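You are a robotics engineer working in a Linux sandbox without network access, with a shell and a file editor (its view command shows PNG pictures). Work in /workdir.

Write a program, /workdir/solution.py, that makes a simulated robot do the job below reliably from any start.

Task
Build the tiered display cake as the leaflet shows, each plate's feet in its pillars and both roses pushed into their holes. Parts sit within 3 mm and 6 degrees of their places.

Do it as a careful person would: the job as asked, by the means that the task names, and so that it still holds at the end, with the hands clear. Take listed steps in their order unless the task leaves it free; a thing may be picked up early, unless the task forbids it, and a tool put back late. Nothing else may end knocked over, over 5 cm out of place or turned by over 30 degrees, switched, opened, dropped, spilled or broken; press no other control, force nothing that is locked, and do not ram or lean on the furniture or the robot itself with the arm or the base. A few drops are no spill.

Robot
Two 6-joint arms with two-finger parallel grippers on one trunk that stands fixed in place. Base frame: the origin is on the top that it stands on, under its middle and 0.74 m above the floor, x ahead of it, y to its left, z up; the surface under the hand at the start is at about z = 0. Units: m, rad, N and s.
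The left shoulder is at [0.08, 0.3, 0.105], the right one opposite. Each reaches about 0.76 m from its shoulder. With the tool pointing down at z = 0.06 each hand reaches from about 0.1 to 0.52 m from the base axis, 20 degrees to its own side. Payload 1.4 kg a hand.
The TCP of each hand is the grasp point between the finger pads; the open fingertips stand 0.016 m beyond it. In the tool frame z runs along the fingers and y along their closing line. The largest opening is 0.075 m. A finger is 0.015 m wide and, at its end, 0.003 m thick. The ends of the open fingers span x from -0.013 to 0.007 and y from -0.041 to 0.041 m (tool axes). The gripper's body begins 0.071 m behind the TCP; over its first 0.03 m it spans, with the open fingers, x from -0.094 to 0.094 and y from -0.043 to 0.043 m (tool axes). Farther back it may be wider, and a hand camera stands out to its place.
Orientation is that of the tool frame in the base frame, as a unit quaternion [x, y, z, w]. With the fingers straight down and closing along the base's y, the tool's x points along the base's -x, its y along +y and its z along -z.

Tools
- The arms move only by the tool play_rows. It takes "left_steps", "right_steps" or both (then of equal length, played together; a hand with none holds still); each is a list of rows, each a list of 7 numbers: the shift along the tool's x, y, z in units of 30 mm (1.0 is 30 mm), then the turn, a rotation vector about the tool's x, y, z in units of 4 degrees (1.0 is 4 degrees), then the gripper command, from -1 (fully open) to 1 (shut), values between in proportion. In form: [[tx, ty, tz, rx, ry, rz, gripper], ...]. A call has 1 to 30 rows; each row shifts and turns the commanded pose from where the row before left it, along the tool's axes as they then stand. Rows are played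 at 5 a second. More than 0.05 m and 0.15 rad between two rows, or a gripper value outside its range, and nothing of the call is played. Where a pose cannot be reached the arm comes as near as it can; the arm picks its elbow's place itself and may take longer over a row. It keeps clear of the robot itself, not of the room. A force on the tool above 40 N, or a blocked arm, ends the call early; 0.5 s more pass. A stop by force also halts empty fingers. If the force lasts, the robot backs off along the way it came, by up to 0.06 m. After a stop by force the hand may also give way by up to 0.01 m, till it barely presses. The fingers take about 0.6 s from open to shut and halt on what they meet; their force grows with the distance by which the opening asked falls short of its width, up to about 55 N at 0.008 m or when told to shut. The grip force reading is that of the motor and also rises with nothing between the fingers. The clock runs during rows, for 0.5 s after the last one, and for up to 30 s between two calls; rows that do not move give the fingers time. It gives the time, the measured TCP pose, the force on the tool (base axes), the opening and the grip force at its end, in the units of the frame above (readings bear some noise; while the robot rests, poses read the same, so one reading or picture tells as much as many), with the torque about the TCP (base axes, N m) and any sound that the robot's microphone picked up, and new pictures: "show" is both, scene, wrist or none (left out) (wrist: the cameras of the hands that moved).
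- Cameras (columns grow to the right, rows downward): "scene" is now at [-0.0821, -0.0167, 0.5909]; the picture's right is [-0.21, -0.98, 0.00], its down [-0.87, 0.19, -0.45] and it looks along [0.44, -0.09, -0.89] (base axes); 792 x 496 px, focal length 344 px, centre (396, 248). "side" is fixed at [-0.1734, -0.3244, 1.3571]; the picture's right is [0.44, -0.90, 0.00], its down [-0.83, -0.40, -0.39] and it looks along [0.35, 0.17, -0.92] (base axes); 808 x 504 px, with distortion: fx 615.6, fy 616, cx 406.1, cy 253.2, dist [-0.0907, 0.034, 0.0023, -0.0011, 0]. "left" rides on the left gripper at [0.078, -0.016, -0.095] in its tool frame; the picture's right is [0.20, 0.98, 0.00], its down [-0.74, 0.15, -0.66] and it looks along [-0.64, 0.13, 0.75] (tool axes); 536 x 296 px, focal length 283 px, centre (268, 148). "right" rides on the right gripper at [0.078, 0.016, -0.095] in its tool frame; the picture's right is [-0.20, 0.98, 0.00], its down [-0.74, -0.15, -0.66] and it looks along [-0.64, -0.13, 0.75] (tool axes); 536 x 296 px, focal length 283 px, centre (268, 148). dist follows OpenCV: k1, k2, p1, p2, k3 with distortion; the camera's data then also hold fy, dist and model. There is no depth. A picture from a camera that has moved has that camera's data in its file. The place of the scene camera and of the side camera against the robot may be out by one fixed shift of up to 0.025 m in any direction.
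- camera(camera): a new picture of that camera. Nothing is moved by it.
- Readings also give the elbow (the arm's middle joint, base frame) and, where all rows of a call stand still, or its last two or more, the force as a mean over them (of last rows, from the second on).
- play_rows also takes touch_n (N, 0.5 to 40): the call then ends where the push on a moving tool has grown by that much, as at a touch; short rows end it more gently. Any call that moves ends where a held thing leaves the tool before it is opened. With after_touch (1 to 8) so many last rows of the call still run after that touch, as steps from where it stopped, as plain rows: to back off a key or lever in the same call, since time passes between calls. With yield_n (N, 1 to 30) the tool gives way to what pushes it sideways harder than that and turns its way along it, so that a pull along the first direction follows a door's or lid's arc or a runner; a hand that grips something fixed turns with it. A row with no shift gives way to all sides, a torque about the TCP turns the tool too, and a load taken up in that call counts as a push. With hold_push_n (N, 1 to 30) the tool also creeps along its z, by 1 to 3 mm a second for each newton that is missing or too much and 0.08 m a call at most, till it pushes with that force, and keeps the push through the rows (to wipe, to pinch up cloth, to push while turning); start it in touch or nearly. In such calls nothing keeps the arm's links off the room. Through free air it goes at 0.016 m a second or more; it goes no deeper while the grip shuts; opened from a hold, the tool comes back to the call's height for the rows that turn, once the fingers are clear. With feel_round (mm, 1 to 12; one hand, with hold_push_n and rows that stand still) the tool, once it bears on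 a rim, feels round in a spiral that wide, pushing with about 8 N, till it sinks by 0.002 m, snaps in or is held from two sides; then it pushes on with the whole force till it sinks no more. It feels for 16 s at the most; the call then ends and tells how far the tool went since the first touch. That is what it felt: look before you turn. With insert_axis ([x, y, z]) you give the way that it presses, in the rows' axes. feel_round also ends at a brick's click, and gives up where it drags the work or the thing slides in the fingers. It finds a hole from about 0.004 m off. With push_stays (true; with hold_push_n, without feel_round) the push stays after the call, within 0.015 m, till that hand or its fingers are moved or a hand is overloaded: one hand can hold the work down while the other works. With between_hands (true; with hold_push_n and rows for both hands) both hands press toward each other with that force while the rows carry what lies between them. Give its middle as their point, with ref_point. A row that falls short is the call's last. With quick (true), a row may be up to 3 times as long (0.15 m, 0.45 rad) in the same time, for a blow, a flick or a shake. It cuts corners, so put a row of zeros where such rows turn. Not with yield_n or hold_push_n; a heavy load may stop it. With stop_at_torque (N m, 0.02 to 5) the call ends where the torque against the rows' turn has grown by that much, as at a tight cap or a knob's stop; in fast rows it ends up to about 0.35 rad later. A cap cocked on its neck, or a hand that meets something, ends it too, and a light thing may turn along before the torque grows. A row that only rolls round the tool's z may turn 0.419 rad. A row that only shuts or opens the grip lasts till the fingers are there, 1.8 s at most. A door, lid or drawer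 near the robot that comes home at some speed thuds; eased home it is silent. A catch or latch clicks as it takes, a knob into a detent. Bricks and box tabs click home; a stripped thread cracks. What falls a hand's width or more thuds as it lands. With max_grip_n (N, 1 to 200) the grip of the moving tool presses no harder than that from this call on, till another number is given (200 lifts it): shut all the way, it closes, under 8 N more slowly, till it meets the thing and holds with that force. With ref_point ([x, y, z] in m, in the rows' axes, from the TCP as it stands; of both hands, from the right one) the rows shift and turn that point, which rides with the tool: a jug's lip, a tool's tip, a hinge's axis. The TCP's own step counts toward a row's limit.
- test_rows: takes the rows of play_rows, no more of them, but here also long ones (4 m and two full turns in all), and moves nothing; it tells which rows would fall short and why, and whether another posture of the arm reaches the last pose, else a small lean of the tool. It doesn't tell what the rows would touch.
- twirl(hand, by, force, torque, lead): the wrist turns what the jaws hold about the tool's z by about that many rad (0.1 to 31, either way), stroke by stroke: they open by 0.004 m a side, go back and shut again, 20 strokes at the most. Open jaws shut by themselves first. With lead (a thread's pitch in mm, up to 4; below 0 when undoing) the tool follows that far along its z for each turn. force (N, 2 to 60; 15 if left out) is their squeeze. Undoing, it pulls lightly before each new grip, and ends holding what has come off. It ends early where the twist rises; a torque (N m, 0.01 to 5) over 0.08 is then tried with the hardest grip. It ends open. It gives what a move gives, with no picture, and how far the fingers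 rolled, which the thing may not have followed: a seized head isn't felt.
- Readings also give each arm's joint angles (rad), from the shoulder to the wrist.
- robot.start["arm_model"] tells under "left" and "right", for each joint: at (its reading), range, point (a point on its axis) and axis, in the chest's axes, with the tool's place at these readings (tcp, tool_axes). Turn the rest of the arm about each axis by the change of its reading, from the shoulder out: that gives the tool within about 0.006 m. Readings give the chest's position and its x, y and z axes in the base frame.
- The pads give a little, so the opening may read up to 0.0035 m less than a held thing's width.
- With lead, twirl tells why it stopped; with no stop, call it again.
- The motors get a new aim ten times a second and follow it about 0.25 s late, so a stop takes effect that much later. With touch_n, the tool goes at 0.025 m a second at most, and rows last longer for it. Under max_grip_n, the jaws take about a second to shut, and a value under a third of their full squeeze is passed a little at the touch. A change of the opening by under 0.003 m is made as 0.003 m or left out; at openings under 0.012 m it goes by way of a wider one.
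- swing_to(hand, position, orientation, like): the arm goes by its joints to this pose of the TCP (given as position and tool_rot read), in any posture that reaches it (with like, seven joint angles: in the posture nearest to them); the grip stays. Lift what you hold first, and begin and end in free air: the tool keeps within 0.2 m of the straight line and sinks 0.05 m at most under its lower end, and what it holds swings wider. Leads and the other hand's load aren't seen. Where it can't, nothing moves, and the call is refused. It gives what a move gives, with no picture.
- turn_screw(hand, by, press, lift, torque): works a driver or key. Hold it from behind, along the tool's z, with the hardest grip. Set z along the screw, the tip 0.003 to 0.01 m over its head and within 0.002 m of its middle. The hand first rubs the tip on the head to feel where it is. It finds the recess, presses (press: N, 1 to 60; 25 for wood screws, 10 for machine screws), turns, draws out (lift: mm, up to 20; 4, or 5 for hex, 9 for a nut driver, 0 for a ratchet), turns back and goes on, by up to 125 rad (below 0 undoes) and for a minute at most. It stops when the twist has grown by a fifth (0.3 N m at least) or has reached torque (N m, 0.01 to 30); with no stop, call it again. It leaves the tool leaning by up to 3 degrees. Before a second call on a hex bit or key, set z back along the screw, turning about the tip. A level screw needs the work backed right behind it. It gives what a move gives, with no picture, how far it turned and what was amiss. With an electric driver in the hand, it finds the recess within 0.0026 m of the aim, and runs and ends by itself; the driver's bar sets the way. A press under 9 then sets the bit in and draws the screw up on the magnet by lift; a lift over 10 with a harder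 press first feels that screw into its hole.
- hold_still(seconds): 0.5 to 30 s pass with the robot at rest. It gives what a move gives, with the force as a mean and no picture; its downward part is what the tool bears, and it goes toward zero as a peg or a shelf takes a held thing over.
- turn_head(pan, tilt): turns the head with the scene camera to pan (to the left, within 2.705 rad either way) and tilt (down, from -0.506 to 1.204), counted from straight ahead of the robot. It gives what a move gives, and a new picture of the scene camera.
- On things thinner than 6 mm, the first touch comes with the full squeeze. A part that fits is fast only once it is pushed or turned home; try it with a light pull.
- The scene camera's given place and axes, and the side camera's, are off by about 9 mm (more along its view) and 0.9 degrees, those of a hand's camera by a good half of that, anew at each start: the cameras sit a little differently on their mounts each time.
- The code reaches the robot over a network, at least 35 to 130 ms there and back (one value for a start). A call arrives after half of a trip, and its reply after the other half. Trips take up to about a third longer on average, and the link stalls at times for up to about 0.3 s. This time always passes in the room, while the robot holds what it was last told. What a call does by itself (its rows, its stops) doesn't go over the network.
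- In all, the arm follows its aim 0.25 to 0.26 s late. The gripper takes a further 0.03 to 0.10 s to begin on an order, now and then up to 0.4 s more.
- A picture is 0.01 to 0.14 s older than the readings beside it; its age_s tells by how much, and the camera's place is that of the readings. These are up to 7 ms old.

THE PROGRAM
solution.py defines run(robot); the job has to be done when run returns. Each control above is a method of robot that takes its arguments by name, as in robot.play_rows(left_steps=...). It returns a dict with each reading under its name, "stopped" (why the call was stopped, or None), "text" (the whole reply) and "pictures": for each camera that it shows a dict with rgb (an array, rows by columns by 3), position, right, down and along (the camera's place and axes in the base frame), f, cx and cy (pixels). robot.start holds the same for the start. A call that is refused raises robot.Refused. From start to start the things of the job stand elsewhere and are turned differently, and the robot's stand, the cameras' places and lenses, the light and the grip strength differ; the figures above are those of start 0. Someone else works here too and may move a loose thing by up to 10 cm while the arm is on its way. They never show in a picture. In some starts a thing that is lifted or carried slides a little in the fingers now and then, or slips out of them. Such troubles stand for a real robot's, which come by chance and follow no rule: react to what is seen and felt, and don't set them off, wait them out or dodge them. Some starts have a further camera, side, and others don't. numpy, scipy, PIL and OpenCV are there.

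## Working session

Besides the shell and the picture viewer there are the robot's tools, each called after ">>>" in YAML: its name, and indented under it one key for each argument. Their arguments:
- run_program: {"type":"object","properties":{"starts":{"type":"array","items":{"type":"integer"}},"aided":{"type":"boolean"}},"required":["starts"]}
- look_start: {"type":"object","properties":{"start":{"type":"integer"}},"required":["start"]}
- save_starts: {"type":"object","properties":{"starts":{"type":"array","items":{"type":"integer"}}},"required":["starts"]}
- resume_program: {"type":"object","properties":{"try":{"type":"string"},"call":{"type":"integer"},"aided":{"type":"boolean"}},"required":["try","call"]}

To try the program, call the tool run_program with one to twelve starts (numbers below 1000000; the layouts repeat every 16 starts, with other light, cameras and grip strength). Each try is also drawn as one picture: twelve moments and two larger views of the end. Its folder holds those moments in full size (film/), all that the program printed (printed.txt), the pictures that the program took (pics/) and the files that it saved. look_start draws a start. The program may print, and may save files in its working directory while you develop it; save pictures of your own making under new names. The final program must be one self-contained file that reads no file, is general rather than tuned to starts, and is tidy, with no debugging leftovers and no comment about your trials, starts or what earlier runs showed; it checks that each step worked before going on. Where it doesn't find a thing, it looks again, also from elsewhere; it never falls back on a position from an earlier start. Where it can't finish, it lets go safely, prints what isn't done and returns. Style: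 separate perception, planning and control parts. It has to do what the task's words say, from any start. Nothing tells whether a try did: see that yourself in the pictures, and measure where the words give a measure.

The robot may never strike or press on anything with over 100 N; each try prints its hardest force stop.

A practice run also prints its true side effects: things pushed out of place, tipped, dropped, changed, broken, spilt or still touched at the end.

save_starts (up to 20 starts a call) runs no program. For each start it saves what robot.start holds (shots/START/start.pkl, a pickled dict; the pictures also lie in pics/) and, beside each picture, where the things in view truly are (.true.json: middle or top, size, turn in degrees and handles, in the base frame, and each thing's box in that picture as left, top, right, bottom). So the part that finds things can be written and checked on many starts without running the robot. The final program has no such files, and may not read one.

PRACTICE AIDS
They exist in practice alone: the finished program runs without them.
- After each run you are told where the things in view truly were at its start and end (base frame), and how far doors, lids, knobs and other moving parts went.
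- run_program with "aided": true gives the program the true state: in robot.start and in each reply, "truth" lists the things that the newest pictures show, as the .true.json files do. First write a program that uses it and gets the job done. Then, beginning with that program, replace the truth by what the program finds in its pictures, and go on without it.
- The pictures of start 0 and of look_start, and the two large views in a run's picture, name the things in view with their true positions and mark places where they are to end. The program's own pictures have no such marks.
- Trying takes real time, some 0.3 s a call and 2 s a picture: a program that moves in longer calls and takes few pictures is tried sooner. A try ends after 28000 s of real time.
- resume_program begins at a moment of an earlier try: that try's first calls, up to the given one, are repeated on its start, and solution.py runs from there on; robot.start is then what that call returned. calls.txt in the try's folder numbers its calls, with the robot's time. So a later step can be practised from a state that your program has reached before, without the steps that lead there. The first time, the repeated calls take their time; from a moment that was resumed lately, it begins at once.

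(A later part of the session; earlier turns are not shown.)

```bash
cd /workdir && ls runs; cut -c1-330 runs/016*/log.txt; cat runs/016*/trace.txt | head -40
```

```text
002_start1
003_start0
004_start10
004_start11
004_start7
005_start7
006_start7
007_start10
008_start10
009_start10
010_start10
011_start6
012_start10
013_start10
014_start10
015_start10
016_start10
c66 left 5.616 [[ 0.9933 -0.0061 -0.1158  0.2185]
 [-0.116  -0.052  -0.9919 -0.2938]
 [ 0.      0.9986 -0.0523  0.044 ]
 [ 0.      0.      0.      1.    ]] 
c76 hover <middle tier [ 0.2928 -0.3025  0.0613] tilt 0.6 az 89 s 0.35> [ 0.0008 -0.0003 -0.0011 -0.0099  0.0001 -0.0247]  #1
c84 obs  #2
c86 obs 0.7 [ 0.0038 -0.0008  0.0045 -0.0126 -0.0075  0.0047]  #3
c87 own TRUE middle cake tier [0.29, -0.3, 0.063] tilt 0 yaw -90.0  #4
c89 obs 0.4 [-0.0008  0.0002 -0.0023  0.0002 -0.0006 -0.0023]  #5
c90 own TRUE middle cake tier [0.29, -0.3, 0.063] tilt 0 yaw -90.0  #6
c92 obs 0.2 [ 0.0001 -0.0003 -0.0001 -0.     -0.0001 -0.0023]  #7
c93 own TRUE middle cake tier [0.29, -0.3, 0.063] tilt 0 yaw -90.0  #8
c95 obs 0 [ 0.0035  0.0014 -0.0018  0.0067  0.001   0.0106]  #9
c96 own TRUE middle cake tier [0.29, -0.3, 0.063] tilt 0 yaw -90.0  #10
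c97 at [ 0.0035  0.0014 -0.0018  0.0067  0.001   0.0106] [-1.41  1.7   0.96] 
c98 grip 0.0034 50.7 [ 0.004   0.0014 -0.0017  0.0067  0.001   0.0134] 
c101 lifted 0 [-1.2   0.84  1.04] [-0.03  0.11 -0.06] <middle tier [ 0.2933 -0.3022  0.0613] tilt 0.7 az 102 s 0.35> <middle tier [ 0.2874 -0.3052  0.0656] tilt 4.1 az -169 s 0.33> TRUE middle cake tier [0.29, -0.301, 0.064] tilt 2 yaw -90.0 0.0034  #11
c104 lifted 0.01 [-0.77 -1.87 -0.2 ] [-0.03  0.09 -0.04] <middle tier [ 0.288  -0.3049  0.0665] tilt 4.2 az -156 s 0.33> <middle tier [ 0.2842 -0.3073  0.0675] tilt 4.3 az -141 s 0.38> TRUE middle cake tier [0.29, -0.3, 0.065] tilt 3 yaw -90.0 0.0034  #12
c107 lifted 0.02 [-0.65 -1.72 -2.41] [-0.07  0.03 -0.06] <middle tier [ 0.2874 -0.3046  0.0697] tilt 5.1 az -117 s 0.38> <middle tier [ 0.2838 -0.3064  0.0713] tilt 5.9 az -126 s 0.39> TRUE middle cake tier [0.293, -0.297, 0.066] tilt 5 yaw -89.0 0.0034  #13
c110 lifted 0.03 [-0.64 -1.64 -3.69] [ 0.01  0.17 -0.06] <middle tier [ 0.2856 -0.305   0.075 ] tilt 6.2 az -115 s 0.39> <middle tier [ 0.2838 -0.306   0.075 ] tilt 6.6 az -116 s 0.34> TRUE middle cake tier [0.294, -0.296, 0.069] tilt 6 yaw -89.0 0.0034  #14
c113 lifted 0.05 [ 0.12 -0.43 -3.3 ] [-0.02  0.17 -0.01] <middle tier [ 0.2908 -0.3039  0.1203] tilt 5.0 az -149 s 0.34> <middle tier [ 0.3047 -0.2975  0.1142] tilt 2.5 az -64 s 0.48> TRUE middle cake tier [0.304, -0.294, 0.113] tilt 3 yaw -88.0 0.0034  #15
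c116 lifted 0.1 [ 0.16  0.24 -3.69] [0.13 0.26 0.  ] <middle tier [ 0.3026 -0.2969  0.14  ] tilt 5.8 az -72 s 0.48> <middle tier [ 0.3034 -0.2963  0.1385] tilt 6.1 az -64 s 0.52> TRUE middle cake tier [0.302, -0.293, 0.137] tilt 7 yaw -88.0 0.0034  #16
c116 the right camera cannot get a sight of the place 
c118 !! play_rows stopped in row 11 (left hand): the arm was blocked (forearm on something outside); the commanded pose is now the measured one [] 
c119 Traceback (most recent call last):
  File "solution.py", line 1584, in run
    try: _run(Counted(robot))
         ~~~~^^^^^^^^^^^^^^^^
  File "solution.py", line 1576, in run
    arm.reach(shift(UP*.012)@p.frame@inverse(arm.load.frame)); arm.glide(p.frame@inverse(arm.load.frame),.003); arm.reach(m.tool); arm.open(m.opening); arm.glide(m.before()); b.tiers[shape]=part
    ~~~~~~~~~^^^^^^^^^^^^^^^^^^^^^^^^^^^^^^^^^^^^^^^^^^^^^^^^
  File "solution.py", line 1290, in reach
    self.glide(goal, pace)
    ~~~~~~~~~~^^^^^^^^^^^^
  File "solution.py", line 1277, in glide
    self.play(q + self.aim - self.q, 1.2 * pace, **options)
    ~~~~~~~~~^^^^^^^^^^^^^^^^^^^^^^^^^^^^^^^^^^^^^^^^^^^^^^
  File "solution.py", line 1518, in play
    try: _play(self, corners, *a, **k)
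         ~~~~~^^^^^^^^^^^^^^^^^^^^^^^^
  File "solution.py", line 1256, in play
    raise Setback(f"the {self.hand} arm was stopped: {stopped}")
<run_path>.Setback: the left arm was stopped: stopped in row 11 (left hand): the arm was blocked (forearm on something outside); the commanded pose is now the measured one
 
c119 cpu 4.271 
c67 left open [240.5 375.2 269.7] lead [ 1.  -0.   2.4 -0.1 -0.1 -0.1] q [ 27. -36. 103.  68.  -7.   7.] [ 0.1  0.4 -0.7  0.2 -0.2 -0. ] F [-0.5  0.4 -0.9] w 0.0206
c69 left travel [ 191.8 -288.5   49.2] lead [-1.2 -2.1  6.8 -1.  -0.7 -0.1] q [-74.  49. 111. -66. -22.  90.] [-0.2 -0.2 -0.4 -0.4  0.1  0.4] F [ 0.2  0.6 -1.6] w 0.0206
c70 left glide [ 190.2 -290.6   41.7] lead [-0.7 -2.1  9.1 -1.3 -0.8 -0. ] q [-74.  51. 110. -68. -22.  90.] [-0.2 -0.4 -0.3 -0.6  0.2  0.4] F [-0.2  2.5  1.2] w 0.0206
c71 left settle [ 189.8 -291.    43. ] lead [-0.2 -2.1 14.9 -1.9 -0.9  0.2] q [-74.  51. 110. -68. -22.  90.] [-0.2 -0.9 -0.2 -0.8  0.4  0.4] F [ 0.1 -0.9 -0.4] w 0.0206
c72 left settle [ 190.3 -289.8   44.9] lead [-0.4 -1.7 11.6 -1.2 -0.7  0.1] q [-74.  51. 111. -69. -22.  90.] [-0.2 -1.  -0.1 -0.   0.3  0.4] F [ 1.2 -0.1 -0.1] w 0.0206
c73 left settle [ 189.7 -290.8   41. ] lead [-0.9 -3.  15.  -1.7 -0.5 -0.3] q [-74.  51. 110. -68. -22.  90.] [-0.1 -1.1 -0.4 -0.2 -0.2  0.1] F [-0.6  1.  -0.6] w 0.0206
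c74 left settle [ 189.6 -290.9   44.9] lead [ 1.8 -0.8 13.8 -1.7 -0.7  0. ] q [-74.  51. 110. -69. -22.  91.] [ 0.2 -1.  -0.1 -0.7 -0.1  0.3] F [ 0.3 -1.6 -1.5] w 0.0206
c75 left settle [ 189.9 -290.9   44.9] lead [ 2.5 -0.1  8.  -1.2 -0.2  0.3] q [-74.  51. 110. -68. -22.  90.] [ 0.2 -0.4 -0.  -0.8  0.1 -0.1] F [-0.4 -0.6  0.1] w 0.0206
c77 left glide [ 191.7 -289.6   44.7] lead [ 2.5  0.4  6.  -1.1 -0.4  0.1] q [-74.  52. 110. -70. -24.  90.] [ 0.3 -0.2  0.  -0.9 -0.1  0.1] F [-1.   1.9  3.9] w 0.0206
c78 left settle [ 191.8 -288.5   42.3] lead [ 2.4 -0.3  6.8 -1.1 -0.7 -0.1] q [-74.  52. 111. -70. -24.  90.] [ 0.3 -0.3 -0.2 -0.6 -0.4  0.4] F [-0.6 -0.9  0.9] w 0.0206
c79 left settle [ 191.8 -288.8   41.8] lead [ 2.8 -2.2 12.6 -1.6 -0.4 -0.1] q [-74.  52. 110. -70. -24.  90.] [ 0.3 -0.7 -0.6 -0.4 -0.3 -0.1] F [0.1 1.2 1. ] w 0.0206
c80 left settle [ 193.  -289.    44.2] lead [ 3.3 -2.  12.8 -1.7 -0.4  0.3] q [-74.  52. 110. -70. -24.  90.] [ 0.3 -0.7 -0.5 -0.6  0.  -0.1] F [-0.5  0.3  0.1] w 0.0206
c81 left settle [ 191.8 -289.1   42.8] lead [-0.8 -0.9  4.1 -0.3 -0.2 -0.2] q [-74.  52. 110. -70. -24.  90.] [-0.  -0.5 -0.1  0.3 -0.2  0.2] F [0.5 0.  1.3] w 0.0206
c82 left feel [ 191.8 -289.1   42.7] lead [-0.8 -0.9  4.2 -0.3 -0.2 -0.2] q [-74.  52. 110. -70. -24.  90.] [-0.  -0.5 -0.1  0.3 -0.2  0.2] F [-0.2  0.  -0.2] w 0.0206
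c83 right travel [ 190.1 -337.5  105.9] lead [-0.3  1.2  1.7  0.3  0.2 -0.2] q [-28. -18. 125.  82.  20. -57.] [ 0.1  0.  -0.3  0.5  0.2  0.2] F [-0.9  0.   1.3] w 0.075
c85 left glide [ 196.2 -289.2   38.2] lead [ 3.  -1.8  8.8 -1.  -0.6  0. ] q [-73.  52. 110. -69. -25.  90.] [ 0.3 -0.5 -0.5  0.1 -0.3  0.4] F [-0.7  0.2  0.3] w 0.0206
c88 left glide [ 209.2 -291.2   45.1] lead [ 2.3 -1.4  6.5 -1.  -0.7 -0.1] q [-72.  52. 108. -68. -26.  90.] [ 0.3 -0.2 -0.5 -0.3 -0.3  0.4] F [-0.9  0.6 -1.7] w 0.0206
c91 left glide [ 213.9 -291.4   42.8] lead [ 2.4 -1.6  6.4 -1.  -0.7 -0.2] q [-71.  53. 108. -68. -26.  90.] [ 0.3 -0.1 -0.6 -0.2 -0.5  0.4] F [0.2 1.1 0.5] w 0.0206
c94 left glide [ 216.  -293.7   44.5] lead [ 6.  -0.2  4.7 -0.6 -0.7  0.4] q [-71.  53. 107. -68. -28.  90.] [ 0.6 -0.1 -0.5  0.1 -0.2  0.5] F [-0.9  1.6  1.2] w 0.0206
c97 left feel [ 216.  -293.7   44.5] lead [ 6.  -0.2  4.7 -0.6 -0.7  0.4] q [-71.  53. 107. -68. -28.  90.] [ 0.6 -0.1 -0.5  0.1 -0.2  0.5] F [-0.9  2.3  1.7] w 0.0206
c98 left grip [ 215.5 -293.7   44.4] lead [ 6.5 -0.2  4.8 -0.6 -0.7  0.5] q [-71.  53. 107. -68. -28.  90.] [ 0.6 -0.2 -0.5  0.1 -0.   0.5] F [-1.4 -0.4  0.4] w 0.0034
c99 left glide [ 216.2 -293.6   44.6] lead [ 9.8  1.1  3.  -0.1 -0.5  1.1] q [-71.  53. 107. -68. -27.  90.] [ 0.8 -0.3 -0.3  0.6  0.2  0.5] F [-0.6 -0.2 -0.1] w 0.0034
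c100 left feel [ 216.1 -293.6   44.1] lead [ 9.9  1.1  3.4 -0.1 -0.5  1.1] q [-71.  53. 107. -68. -28.  90.] [ 0.8 -0.3 -0.3  0.6  0.3  0.4] F [-1.6  0.9  1.3] w 0.0034
c102 left glide [ 216.6 -293.1   45.4] lead [12.8  2.  10.8 -0.5 -0.4  1.6] q [-70.  52. 107. -67. -28.  91.] [ 1.  -1.3 -0.1  0.9  0.6  0.2] F [-1.  -2.   0.4] w 0.0034
c103 left feel [ 216.7 -293.1   45.4] lead [12.7  2.  10.8 -0.5 -0.4  1.6] q [-70.  52. 107. -67. -28.  91.] [ 1.  -1.3 -0.1  0.9  0.6  0.2] F [ 0.  -2.   0.6] w 0.0034
c105 left glide [ 219.3 -290.4   49.3] lead [12.8  0.5 24.2 -2.8 -1.4  1.6] q [-70.  50. 108. -63. -27.  90.] [ 1.  -1.8 -0.3 -0.8  0.6  0.4] F [-0.5 -1.5 -2.4] w 0.0034
c106 left feel [ 219.3 -290.4   49.3] lead [12.8  0.5 24.2 -2.8 -1.4  1.6] q [-70.  50. 108. -63. -27.  90.] [ 1.  -1.8 -0.3 -0.8  0.6  0.4] F [-1.8 -2.  -2.5] w 0.0034
c108 left glide [ 220.7 -289.2   54. ] lead [11.3 -1.7 43.  -5.8 -3.2  1.1] q [-70.  49. 108. -61. -27.  90.] [ 0.9 -2.4 -0.8 -2.7  0.3  1.2] F [-0.7 -2.1 -3.5] w 0.0034
c109 left feel [ 220.7 -289.2   54.1] lead [11.3 -1.7 42.9 -5.8 -3.2  1.1] q [-70.  49. 108. -61. -27.  90.] [ 0.9 -2.4 -0.8 -2.8  0.3  1.2] F [-0.5 -1.9 -2.7] w 0.0034
c111 left glide [ 228.1 -289.2   97.1] lead [ 1.9 -2.3 38.9 -5.3 -3.7 -0. ] q [-69.  44. 108. -61. -27.  90.] [ 0.2 -1.9 -1.1 -2.5 -0.1  1.8] F [ 0.  -1.4 -3.6] w 0.0034
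c112 left feel [ 228.1 -289.2   96.9] lead [ 1.9 -2.3 39.1 -5.3 -3.7 -0. ] q [-69.  44. 108. -61. -27.  90.] [ 0.2 -1.9 -1.1 -2.4 -0.1  1.8] F [-0.2  0.1 -2.9] w 0.0034
c114 left glide [ 225.8 -287.4  124.2] lead [-5.1 -5.4 58.  -8.2 -4.7 -1. ] q [-70.  37. 108. -50. -27.  90.] [-0.4 -2.4 -2.  -4.  -0.5  1.9] F [ 0.1  0.5 -3.4] w 0.0034
c115 left feel [ 225.8 -287.4  124.1] lead [-5.1 -5.4 58.1 -8.2 -4.7 -1. ] q [-70.  37. 108. -50. -27.  90.] [-0.4 -2.4 -2.  -4.  -0.5  1.9] F [ 0.1  1.4 -3.5] w 0.0034
c117 right travel [ 252.9 -378.4  269.7] lead [ 0.2  0.7  0.7 -0.2 -0.  -0.1] q [-28. -35. 102.  69.   7.  -7.] [ 0.6 -0.  -0.1  0.  -0.6  0.4] F [ 0.8 -0.8 -0.7] w 0.075
c119 left glide [ 203.2 -281.6   97.8] lead [ 1.4 -0.5 19.4 -3.6 -2.2  0.2] q [-66.  46. 108. -64. -47.  90.] [ 0.1 -0.6 -0.4 -2.6  0.1  0.8] F [-0.7  1.3  2.6] w 0.0034
```

```bash
cd /workdir && ls -la . src dev runs && wc -l src/*.py dev/*.py
```

```text
.:
total 172
drwxr-xr-x  8 agent agent   4096 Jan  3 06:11 .
drwxr-xr-x 22 root  root    4096 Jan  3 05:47 ..
drwxr-xr-x  2 agent agent   4096 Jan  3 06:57 dev
drwxr-xr-x  2 agent agent   4096 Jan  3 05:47 pics
drwxr-xr-x 19 agent agent   4096 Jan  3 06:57 runs
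drwxr-xr-x 18 agent agent   4096 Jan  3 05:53 shots
-rw-r--r--  1 agent agent 141442 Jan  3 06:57 solution.py
drwxr-xr-x  2 agent agent   4096 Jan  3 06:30 src
drwxr-xr-x  3 agent agent   4096 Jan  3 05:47 start0

dev:
total 112
drwxr-xr-x 2 agent agent 4096 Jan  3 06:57 .
drwxr-xr-x 8 agent agent 4096 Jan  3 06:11 ..
-rw-r--r-- 1 agent agent 4228 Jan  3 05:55 base.py
-rw-r--r-- 1 agent agent  727 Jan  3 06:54 build.py
-rw-r--r-- 1 agent agent 3773 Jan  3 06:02 cal1.py
-rw-r--r-- 1 agent agent 1920 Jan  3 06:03 cal2.py
-rw-r--r-- 1 agent agent 1708 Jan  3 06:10 cal3.py
-rw-r--r-- 1 agent agent 4157 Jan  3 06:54 dbg.py
-rw-r--r-- 1 agent agent  368 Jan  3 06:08 dry.py
-rw-r--r-- 1 agent agent  312 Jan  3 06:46 ed.py
-rw-r--r-- 1 agent agent  936 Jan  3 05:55 kin.py
-rw-r--r-- 1 agent agent 6012 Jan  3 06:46 lib.py
-rw-r--r-- 1 agent agent  667 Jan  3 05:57 mont.py
-rw-r--r-- 1 agent agent 1060 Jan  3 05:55 p1.py
-rw-r--r-- 1 agent agent 1403 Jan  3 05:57 p2.py
-rw-r--r-- 1 agent agent 1341 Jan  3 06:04 p3.py
-rw-r--r-- 1 agent agent 1686 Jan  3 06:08 p4.py
-rw-r--r-- 1 agent agent 1784 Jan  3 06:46 plantest.py
-rw-r--r-- 1 agent agent  554 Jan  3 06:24 show.py
-rw-r--r-- 1 agent agent 1024 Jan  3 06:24 x1.py
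-rw-r--r-- 1 agent agent 4133 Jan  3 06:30 x2.py
-rw-r--r-- 1 agent agent 2672 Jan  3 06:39 x3.py
-rw-r--r-- 1 agent agent 1034 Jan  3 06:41 x4.py
-rw-r--r-- 1 agent agent 2644 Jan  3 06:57 x5.py

runs:
total 76
drwxr-xr-x 19 agent agent 4096 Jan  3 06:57 .
drwxr-xr-x  8 agent agent 4096 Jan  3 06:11 ..
drwxr-xr-x  3 agent agent 4096 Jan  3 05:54 002_start1
drwxr-xr-x  4 agent agent 4096 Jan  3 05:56 003_start0
drwxr-xr-x  4 agent agent 4096 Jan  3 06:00 004_start10
drwxr-xr-x  4 agent agent 4096 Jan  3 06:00 004_start11
drwxr-xr-x  4 agent agent 4096 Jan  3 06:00 004_start7
drwxr-xr-x  4 agent agent 4096 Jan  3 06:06 005_start7
drwxr-xr-x  4 agent agent 4096 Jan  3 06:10 006_start7
drwxr-xr-x  4 agent agent 4096 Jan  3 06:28 007_start10
drwxr-xr-x  4 agent agent 4096 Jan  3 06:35 008_start10
drwxr-xr-x  4 agent agent 4096 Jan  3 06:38 009_start10
drwxr-xr-x  4 agent agent 4096 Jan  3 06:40 010_start10
drwxr-xr-x  4 agent agent 4096 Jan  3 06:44 011_start6
drwxr-xr-x  4 agent agent 4096 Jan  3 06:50 012_start10
drwxr-xr-x  4 agent agent 4096 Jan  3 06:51 013_start10
drwxr-xr-x  4 agent agent 4096 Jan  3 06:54 014_start10
drwxr-xr-x  4 agent agent 4096 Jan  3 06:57 015_start10
drwxr-xr-x  4 agent agent 4096 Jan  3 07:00 016_start10

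src:
total 96
drwxr-xr-x 2 agent agent  4096 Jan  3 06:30 .
drwxr-xr-x 8 agent agent  4096 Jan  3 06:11 ..
-rw-r--r-- 1 agent agent 10225 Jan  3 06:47 a_geometry.py
-rw-r--r-- 1 agent agent 10159 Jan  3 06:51 b_shapes.py
-rw-r--r-- 1 agent agent 12546 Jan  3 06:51 c_view.py
-rw-r--r-- 1 agent agent  5188 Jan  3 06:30 d_find.py
-rw-r--r-- 1 agent agent  3677 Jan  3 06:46 e_calibrate.py
-rw-r--r-- 1 agent agent  6547 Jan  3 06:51 f_space.py
-rw-r--r-- 1 agent agent 11292 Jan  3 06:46 g_plan.py
-rw-r--r-- 1 agent agent  7334 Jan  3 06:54 h_control.py
-rw-r--r-- 1 agent agent  7361 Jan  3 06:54 i_scene.py
   228 src/a_geometry.py
   197 src/b_shapes.py
   235 src/c_view.py
    98 src/d_find.py
    66 src/e_calibrate.py
   126 src/f_space.py
   216 src/g_plan.py
   172 src/h_control.py
   141 src/i_scene.py
    80 dev/base.py
    14 dev/build.py
    65 dev/cal1.py
    29 dev/cal2.py
    29 dev/cal3.py
    61 dev/dbg.py
     9 dev/dry.py
     7 dev/ed.py
    19 dev/kin.py
    95 dev/lib.py
    12 dev/mont.py
    22 dev/p1.py
    30 dev/p2.py
    22 dev/p3.py
    28 dev/p4.py
    21 dev/plantest.py
     7 dev/show.py
    22 dev/x1.py
    59 dev/x2.py
    43 dev/x3.py
    22 dev/x4.py
    37 dev/x5.py
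  2212 total
```

```bash
cd /workdir && cat src/a_geometry.py src/b_shapes.py
```

```text
"""Builds the tiered display cake with a two-armed robot.

The file has five parts: geometry (the robot's and the parts' shapes), perception,
planning, control, and the job itself, which follows the leaflet's steps.
"""
from copy import copy
from dataclasses import dataclass, field, replace
from functools import cached_property

import cv2
import numpy as np
from scipy import ndimage
from scipy.optimize import least_squares
from scipy.spatial.transform import Rotation

# ======================================================================================
# Geometry
# ======================================================================================

DEG = np.pi / 180
MM = 1e-3
UP = np.array([0.0, 0.0, 1.0])
HANDS = ("left", "right")


def norm(v):
    return np.linalg.norm(v, axis=-1)


def unit(v):
    v = np.asarray(v, float)
    return v / np.maximum(norm(v), 1e-12)[..., None]


def wrap(angle, period=2 * np.pi):
    return (angle + period / 2) % period - period / 2


def rot(vector):
    return cv2.Rodrigues(np.asarray(vector, float))[0]


def rotvec(matrix):
    return Rotation.from_matrix(matrix).as_rotvec()


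def turn(axis, angle):
    """Rotation matrices about a coordinate axis (0, 1 or 2) for any array of angles."""
    angle = np.asarray(angle, float)
    i, j = (axis + 1) % 3, (axis + 2) % 3
    out = np.zeros(angle.shape + (3, 3))
    out[..., axis, axis] = 1
    out[..., i, i] = out[..., j, j] = np.cos(angle)
    out[..., j, i] = np.sin(angle)
    out[..., i, j] = -np.sin(angle)
    return out


def pose(rotation=np.eye(3), position=(0.0, 0.0, 0.0)):
    rotation, position = np.asarray(rotation, float), np.asarray(position, float)
    out = np.zeros(np.broadcast_shapes(rotation.shape[:-2], position.shape[:-1]) + (4, 4))
    out[..., :3, :3], out[..., :3, 3], out[..., 3, 3] = rotation, position, 1
    return out


def shift(vector):
    return pose(position=vector)


def inverse(frame):
    back = np.swapaxes(frame[..., :3, :3], -1, -2)
    return pose(back, -(back @ frame[..., :3, 3:])[..., 0])


def apply(frame, points):
    return points @ np.swapaxes(frame[..., :3, :3], -1, -2) + frame[..., None, :3, 3]


def nudge(frame, step):
    """The frame shifted and turned about its own origin by a 6-vector in outer axes."""
    return pose(rot(step[3:6]) @ frame[:3, :3], frame[:3, 3] + step[:3])


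def gap(start, goal):
    """The 6-vector that nudges one frame onto another."""
    turned = rotvec(goal[..., :3, :3] @ np.swapaxes(start[..., :3, :3], -1, -2))
    return np.concatenate([goal[..., :3, 3] - start[..., :3, 3], turned], -1)


def axis_frame(axis, origin):
    """A frame whose z is the axis and whose y is level."""
    axis = unit(axis)
    azimuth, tilt = np.arctan2(axis[..., 1], axis[..., 0]), np.arccos(np.clip(axis[..., 2], -1, 1))
    return pose(turn(2, azimuth) @ turn(1, tilt), origin)


def levelled(frame, height):
    return pose(turn(2, np.arctan2(frame[1, 0], frame[0, 0])), [*frame[:2, 3], height])


def ring(radius, height, angles):
    return np.stack(np.broadcast_arrays(radius * np.cos(angles), radius * np.sin(angles), height), -1)


def grid(*axes):
    """Every combination of the given values, as one flat array for each axis."""
    return [a.ravel() for a in np.meshgrid(*axes, indexing="ij")]


class ArmModel:
    """Kinematics and bulk of one arm, with the corrections that calibration finds."""

    LOW = np.array([-2.58, -1.535, 0.035, -1.535, -1.535, -2.059])
    HIGH = np.array([2.58, 2.059, 3.054, 1.535, 1.535, 2.059])
    SHOULDER = np.array([0.02, 0.0, 0.0])
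    UPPER = np.array([0.0, 0.0, 0.264])
    FORE = np.array([0.245, 0.0, 0.06])
    LINK = np.array([0.074, 0.0, 0.0])
    TOOL = pose([[0, 0, 1], [0, 1, 0], [-1, 0, 0]], [0.1663, 0.0, -0.044])
    # For each moving link: its centre of mass, its mass, and how many joints carry it.
    MASSES = [((0, 0, 0.132), 1.4, 2), ((0.12, 0, 0.055), 1.0, 3), ((0.05, 0, 0.05), 0.45, 4), ((-0.03, 0, -0.11), 1.1, 6)]
    # Spheres (x, z, radius in mm) that fill one finger, in tool axes.
    FINGER = MM * np.array(
        [(-2, 14.5, 1.5), (3, 14.5, 1.5), (-7, 8, 1.7), (0, 9, 1.7), (6, 9, 1.7), (-14, 0, 2.5), (-5, 0, 2.5), (5, 0, 2.5)]
        + [(x, -12, 3) for x in (-24, -10, 4)] + [(x, -24, 4.5) for x in (-34, -22, -10, 3)]
        + [(x, -38, 7) for x in (-46, -30, -15, 0)] + [(x, -59, 11) for x in (-84, -64, -44, -23, -2)])

    def __init__(self, hand):
        self.side = 1 if hand == "left" else -1
        self.nominal_base = shift([0.06, 0.3 * self.side, 0.105])
        self.base = self.nominal_base
        self.offsets, self.softness = np.zeros(6), np.ones(3)
        self.mount = np.eye(4)
        lens_y = -17 * self.side
        body = [(x, y, -79, 13) for x in (-81, -56, -31, -6) for y in (-29, 0, 29)]
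        body += [(-44, 0, z, 31) for z in (-115, -140, -165, -190)]
        body += [(x, lens_y * (x + 44) / 130, -122, 8) for x in (-5, 12, 29, 46, 63)]
        body += [(87, lens_y + y, -108, 18) for y in (-11, 11)]
        links = [[(0, 0, -70, 48), (10, 0, -10, 55)],
                 [(0, 0, z, 42) for z in (55, 100, 145, 190)] + [(0, 0, 255, 54)],
                 [(25, 0, 45, 48)] + [(x, 0, 60, 35) for x in (80, 120, 160, 200)] + [(245, 0, 60, 42)],
                 [(35, 0, 15, 36), (74, 0, 66, 41)], body]
        self.links = [MM * np.array(spheres, float) for spheres in links]
        self.radii = np.concatenate([s[:, 3] for s in self.links] + [self.FINGER[:, 2]] * 2)
        self.group = np.repeat(np.arange(6), [len(s) for s in self.links] + [2 * len(self.FINGER)])
        self.round = (self.group < 5) & ~np.isclose(self.radii, 13 * MM)

    def joints(self, angles):
        """The six joint angles in this model's convention, from the seven that are read."""
        s = -self.side
        return np.array([s * angles[0], angles[1], angles[3], angles[4],
                         -s * (angles[5] - np.pi / 2), s * angles[6]])

    def frames(self, q, nominal=False):
        q = np.asarray(q)
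        waist = (self.nominal_base if nominal else self.base) @ pose(turn(2, q[..., 0]))
        upper = waist @ pose(turn(1, q[..., 1]), self.SHOULDER)
        fore = upper @ pose(turn(1, q[..., 2] - np.pi / 2), self.UPPER)
        link = fore @ pose(turn(1, q[..., 3]), self.FORE)
        tool = link @ pose(turn(2, q[..., 4]) @ turn(0, q[..., 5]), self.LINK) @ self.TOOL
        return waist, upper, fore, link, tool

    def tool(self, q, nominal=False):
        return self.frames(q, nominal)[-1]

    def solve(self, tool, nominal=False):
        """Joint angles that put the tool at the given poses; NaN where out of reach."""
        wrist = inverse(self.nominal_base if nominal else self.base) @ tool @ inverse(self.TOOL)
        x, y, z = np.moveaxis(wrist[..., :3, 3], -1, 0)
        waist = np.arctan2(y, x)
        rest = turn(2, -waist) @ wrist[..., :3, :3]
        yaw = np.arcsin(np.clip(rest[..., 1, 0], -1, 1))
        pitch = np.arctan2(-rest[..., 2, 0], rest[..., 0, 0])
        rest = turn(2, -yaw) @ turn(1, -pitch) @ rest
        roll = np.arctan2(rest[..., 2, 1], rest[..., 1, 1])
        out = np.hypot(x, y) - self.SHOULDER[0] - self.LINK[0] * np.cos(pitch)
        high = z + self.LINK[0] * np.sin(pitch)
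        a, b = norm(self.UPPER), norm(self.FORE)
        cosine = (out ** 2 + high ** 2 - a * a - b * b) / (2 * a * b)
        bend = np.arccos(np.where(np.abs(cosine) < 1, cosine, np.nan))
        shoulder = np.arctan2(out, high) - np.arctan2(b * np.sin(bend), a + b * np.cos(bend))
        elbow = bend + np.arctan2(self.FORE[2], self.FORE[0])
        return np.stack([waist, shoulder, elbow, wrap(pitch - shoulder - elbow + np.pi / 2), yaw, roll], -1)

    def slack(self, q):
        """How far (rad) the joints are from their limits and from a stretched elbow."""
        q = q - self.offsets
        room = np.minimum(np.minimum(q - self.LOW, self.HIGH - q).min(-1), q[..., 2] - 0.5)
        return np.nan_to_num(room, nan=-1.0)

    def torques(self, q, point, force):
        """The joint torques with which the tool exerts a force at a point."""
        waist, upper, fore, link, tool = self.frames(q)
        wrist = tool @ inverse(self.TOOL)
        joints = zip((waist, upper, fore, link, link @ shift(self.LINK), wrist), (2, 1, 1, 1, 2, 0))
        return np.stack([(np.cross(point - frame[..., :3, 3], force) * frame[..., :3, axis]).sum(-1)
                         for frame, axis in joints], -1)

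    def true_joints(self, motors):
        """Where the links are, given the motors' angles: they sag, and rest on one side of the gears' play."""
        weight = sum(self.torques(motors, apply(frame, np.array([centre]))[..., 0, :], -9.8 * mass * UP) * (np.arange(6) < joints)
                     for frame, (centre, mass, joints) in zip(self.frames(motors)[1:], self.MASSES))
        sag = weight * np.repeat(self.softness[:2] * [0.0008, 0.004], 3)
        play = 0.0025 * self.softness[2] * np.tanh(weight / [1e3, 0.3, 0.3, 0.05, 0.05, 0.05])
        return motors + self.offsets + sag + play

    def fingertips(self, width):
        """The corners of the fingers that the hand's camera sees as their ends."""
        return np.array([(7.4 * MM, s * (width / 2 + 0.9 * MM) - 0.4 * MM * self.side, 11.3 * MM) for s in (1, -1)])

    def finger_centres(self, width):
        x, z, radius = self.FINGER.T
        return np.concatenate([np.c_[x, s * (width / 2 + radius), z] for s in (1, -1)])

    @staticmethod
    def hand_solids(width):
        """Both fingers and the gripper's body as planes (n, d), inside where n.p < d."""
        half = width / 2
        fingers = [[(0, -s, 0, -half - 0.0008), (1, 0, 0, 0.008), (0, 0, 1, 0.0155), (0, 0, -1, 0.07),
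                    (-1, 0, 0.9, 0.02), (0, s, 0.3, half + 0.008)] for s in (1, -1)]
        body = [(1, 0, 0, 0.012), (-1, 0, 0, 0.096), (0, 1, 0, 0.045), (0, -1, 0, 0.045),
                (0, 0, 1, -0.062), (0, 0, -1, 0.094)]
        return np.array(fingers + [body])

    def spheres(self, q, width):
        frames = self.frames(q)
        parts = [apply(frame, link[:, :3]) for frame, link in zip(frames, self.links)]
        return np.concatenate(parts + [apply(frames[-1], self.finger_centres(width))], -2)


# What a surface looks like. OPEN is whatever lies behind a thing, VAGUE has no one colour.
OPEN, WHITE, CREAM, GOLD, RIM, RIBBON, PETAL, LEAF, DARK, WOOD, MARBLE, SHADE, VAGUE = range(13)
PALE = [WHITE, CREAM, MARBLE]


class Shape:
    """What a rigid body offers: cast (rays), lines (candidate edges) and distance (to points)."""

    def edges(self, eye, spacing):
        """Points where the material changes as seen from the eye, the direction across
        each edge, and the materials before and beyond it."""
        points, tangents = self.lines(eye, spacing)
        across = unit(np.cross(points - eye, tangents))
        before, beyond = (self.cast(eye, unit(points + side * 6e-5 * across - eye))[1] for side in (-1, 1))
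        flip = before == OPEN
        across[flip], before[flip], beyond[flip] = -across[flip], beyond[flip], OPEN
        keep = (before != beyond) & (before != VAGUE) & (beyond != VAGUE) & ((before != LEAF) | (beyond != OPEN))
        return points[keep], across[keep], before[keep], beyond[keep]


class Board(Shape):
    """A box that stands on its frame's origin; sizes in mm."""

    def __init__(self, size, material):
        self.half, self.material = MM * np.array(size) / 2, material
        self.middle, self.top, self.reach = UP * self.half, 2 * self.half[2], norm(self.half)

    def cast(self, eye, rays):
        near_side = (self.middle - np.sign(rays) * self.half - eye) / (rays + 1e-12)
        far_side = (self.middle + np.sign(rays) * self.half - eye) / (rays + 1e-12)
        hit = (near_side.max(1) < far_side.min(1)) & (near_side.max(1) > 0)
        return np.where(hit, near_side.max(1), np.inf), np.where(hit, self.material, OPEN)

    def lines(self, eye, spacing):
        points, tangents = [], []
        for axis, half in enumerate(self.half):
            steps = np.linspace(-1, 1, 2 + int(min(2 * half / spacing, 40)))[1:-1]
            points.append(np.roll(np.c_[tuple(grid(steps, [-1, 1], [-1, 1]))], axis, 1))
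            tangents.append(np.tile(np.eye(3)[axis], (len(points[-1]), 1)))
        return np.concatenate(points) * self.half + self.middle, np.concatenate(tangents)

    def distance(self, points):
        return box_distance(np.abs(points - self.middle) - self.half)


class Turned(Shape):
    """A solid of revolution, with holes let into its top and feet set under it.

    A profile lists (radius, height, material of the stretch up to here) in mm, from the
    bottom upward. Height 0 is the face that the part rests on once it is seated.
    """

    def __init__(self, profile, holes=(), feet=()):
        self.profile = MM * np.array(profile, float)[:, :2]
        self.radius, self.top = self.profile.max(0)
        self.material = profile[int(np.argmax(self.profile[:, 1]))][2]
        self.holes = np.array([(x * MM, y * MM, self.top) for x, y, _ in holes]).reshape(-1, 3)
        self.feet = np.array([(x * MM, y * MM, 0.0) for x, y in feet]).reshape(-1, 3)
        self.mouths = np.array([(bore + 1.5) * MM for _, _, bore in holes])
        turned = [(np.zeros(3), profile)]
        turned += [(at, [(bore + 1.5, 0, CREAM), (bore, -1.5, CREAM), (bore, -14, DARK), (0, -14, DARK)])
                   for at, (_, _, bore) in zip(self.holes, holes)]
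        turned += [(at, [(0, -7, DARK), (2.3, -7, DARK), (3.7, -4, DARK), (3.7, 0, DARK)]) for at in self.feet]
        cones = np.array([(*(at + UP * z0 * MM), r0 * MM, (r1 - r0) * MM, (z1 - z0 or 0.02) * MM, material, n)
                          for n, (at, points) in enumerate(turned)
                          for (r0, z0, _), (r1, z1, material) in zip(points, points[1:])])
        self.origins, (self.start, self.flare, self.rise) = cones[:, :3], cones[:, 3:6].T
        self.materials, self.pierced = cones[:, 6].astype(int), cones[:, 7] == 0
        self.bottom = self.origins[:, 2].min()
        self.middle = UP * (self.top + self.bottom) / 2
        self.reach = np.hypot(self.radius, (self.top - self.bottom) / 2)

    def cast(self, eye, rays):
        origin, slope = eye - self.origins, self.flare / self.rise
        radius = self.start + slope * origin[:, 2]
        climb = rays[:, 2:] * slope
        a = (rays[:, :2] ** 2).sum(1, keepdims=True) - climb ** 2
        b = rays[:, :2] @ origin[:, :2].T - radius * climb
        root = b * b - a * ((origin[:, :2] ** 2).sum(1) - radius ** 2)
        distance = (-b - np.sign(self.rise) * np.sqrt(np.abs(root))) / (a + 1e-30)
        share = (origin[:, 2] + distance * rays[:, 2:]) / self.rise
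        distance[(root < 0) | (share < -1e-3) | (share > 1 + 1e-3) | (distance < 0)] = np.inf
        if len(self.holes) and eye[2] > self.top:
            on_top = eye + rays * (self.top - eye[2]) / np.minimum(rays[:, 2:], -1e-9)
            through = (norm(on_top[:, None] - self.holes) < 0.997 * self.mouths).any(1)
            distance[np.ix_(through, self.pierced)] = np.inf
        nearest = distance.min(1)
        return nearest, np.where(np.isfinite(nearest), self.materials[distance.argmin(1)], OPEN)

    def lines(self, eye, spacing):
        counts = np.where(self.start > 0, np.clip(2 * np.pi * self.start / spacing, 10, 110), 0).astype(int)
        cone = np.repeat(np.arange(len(counts)), counts)
        angle = 2 * np.pi * (np.arange(len(cone)) + 0.3) / counts[cone]
        points = [self.origins[cone] + ring(self.start[cone], 0, angle)]
        tangents = [ring(1, 0, angle + np.pi / 2)]
        origin = eye - self.origins
        cosine = (self.start + self.flare / self.rise * origin[:, 2]) / (norm(origin[:, :2]) + 1e-9)
        counts = np.where(np.abs(cosine) < 1, np.hypot(self.flare, self.rise) / spacing + 0.6, 0).astype(int)
        cone = np.repeat(np.arange(len(counts)), counts)
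        share = (np.arange(len(cone)) % counts[cone] + 0.5) / counts[cone]
        for side in (1, -1):
            angle = np.arctan2(origin[cone, 1], origin[cone, 0]) + side * np.arccos(cosine[cone])
            along = ring(self.flare[cone], self.rise[cone], angle)
            points.append(self.origins[cone] + ring(self.start[cone], 0, angle) + share[:, None] * along)
            tangents.append(along)
        return np.concatenate(points), np.concatenate(tangents)

    def distance(self, points):
        walls = self.rise > 1.2 * MM
        offset, half = points[..., None, :] - self.origins[walls], self.rise[walls] / 2
        radius = (self.start + self.flare / 2 + np.abs(self.flare) / 4)[walls]
        beyond = np.stack([norm(offset[..., :2]) - radius, np.abs(offset[..., 2] - half) - half], -1)
        return box_distance(beyond).min(-1)

    @cached_property
    def spheres(self):
        """Centres and radii of spheres that stand for the part while it is carried."""
        if self.radius < 0.03:
            heights = np.linspace(self.bottom + 2 * MM, self.top - 0.6 * self.radius, 8)
            centres = heights[:, None] * UP
            return centres, np.minimum(self.radius, 0.55 * (heights - self.bottom))
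        angles, cake = np.arange(0, 360, 12) * DEG, self.profile[-2, 0] + 3 * MM
        layers = [(ring(self.radius - 2 * MM, 2 * MM, angles), 2.5 * MM), (self.feet - 3 * MM * UP, 4 * MM),
                  (ring(cake - 15 * MM, self.top - 16 * MM, angles[::3]), 19 * MM)]
        return np.concatenate([c for c, _ in layers]), np.concatenate([np.full(len(c), r) for c, r in layers])


def box_distance(beyond):
    return norm(np.maximum(beyond, 0)) + np.minimum(beyond.max(-1), 0)


def square(half):
    return [(half, half), (-half, half), (-half, -half), (half, -half)]


def drum(radius, bottom, top):
    return Turned([(0, bottom, VAGUE), (radius, bottom, VAGUE), (radius, top, VAGUE), (0, top, VAGUE)])


def pillar_shape(collar, shaft, peg, height):
    return Turned([(0, -13, WHITE), (peg - 1.5, -13, WHITE), (peg, -9, WHITE), (peg, 0, WHITE), (collar, 0, WHITE),
                   (collar, 3, WHITE), (shaft, 6, WHITE), (shaft, height - 10, WHITE), (collar, height - 10, WHITE),
                   (collar, height - 7.5, WHITE), (collar, height - 4.5, GOLD), (collar, height, WHITE),
                   (5.5, height, WHITE), (4, height - 2.5, WHITE), (4, height - 11, DARK), (0, height - 11, DARK)])


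def tier_shape(plate, thick, cake, ribbon, height, holes, feet=()):
    face, edge = (GOLD, RIM) if feet else (MARBLE, MARBLE)
    return Turned([(0, 0, SHADE), (plate, 0, SHADE), (plate, thick, edge), (cake + 2.5, thick, face),
                   (cake + 2.5, thick + 3, VAGUE), (cake, thick + 5, VAGUE), (cake, ribbon, RIBBON),
                   (cake, height - 3, CREAM), (cake - 1, height - 1, CREAM), (cake - 3, height, CREAM),
                   (0, height, CREAM)], holes, feet)


TALL = pillar_shape(11, 8, 4, 50)
SHORT = pillar_shape(9, 6.8, 3.7, 40)
ROSE = Turned([(0, -12, WHITE), (1.5, -12, WHITE), (3, -8, WHITE), (3, 0, WHITE), (10, 0, LEAF), (12.5, 3, LEAF),
               (15.5, 8, PETAL), (16.5, 17, PETAL), (11, 22, PETAL), (4, 25, PETAL), (0, 25, PETAL)])
BOTTOM = tier_shape(115, 10, 95, 27, 64, [(x, y, 4.7) for x, y in square(36.8)] + [(0, 0, 3.2)])
MIDDLE = tier_shape(78, 4, 61.9, 19.7, 48, [(x, y, 3.8) for x, y in square(21.9)], square(36.8))
TOP = tier_shape(55, 4, 39, 19.7, 42, [(0, 0, 3.3)], square(21.9))
STAND_HEIGHT = 42 * MM
STANDS = {MIDDLE: drum(60, -42, -7), TOP: drum(40, -42, -7)}
RACK = Board((106, 258, 20), WOOD)
LEAFLET, LEAFLET_LEAN = Board((3, 420, 292), WHITE), 25 * DEG


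@dataclass(eq=False)
class Thing:
    """A body where it was last seen, and how plainly the pictures showed it there."""
    shape: Shape
    frame: np.ndarray
    name: str = ""
    score: float = 0.0
    covariance: np.ndarray = None

    @property
    def axis(self):
        return self.frame[:3, 2]

    @property
    def centre(self):
        return self.at(self.shape.middle)

    def at(self, points):
        return points @ self.frame[:3, :3].T + self.frame[:3, 3]

    def local(self, points):
        return (points - self.frame[:3, 3]) @ self.frame[:3, :3]

    def moved(self, motion):
        return replace(self, frame=motion @ self.frame)

    def cast(self, eye, rays):
        return self.shape.cast(self.local(eye), rays @ self.frame[:3, :3])
```

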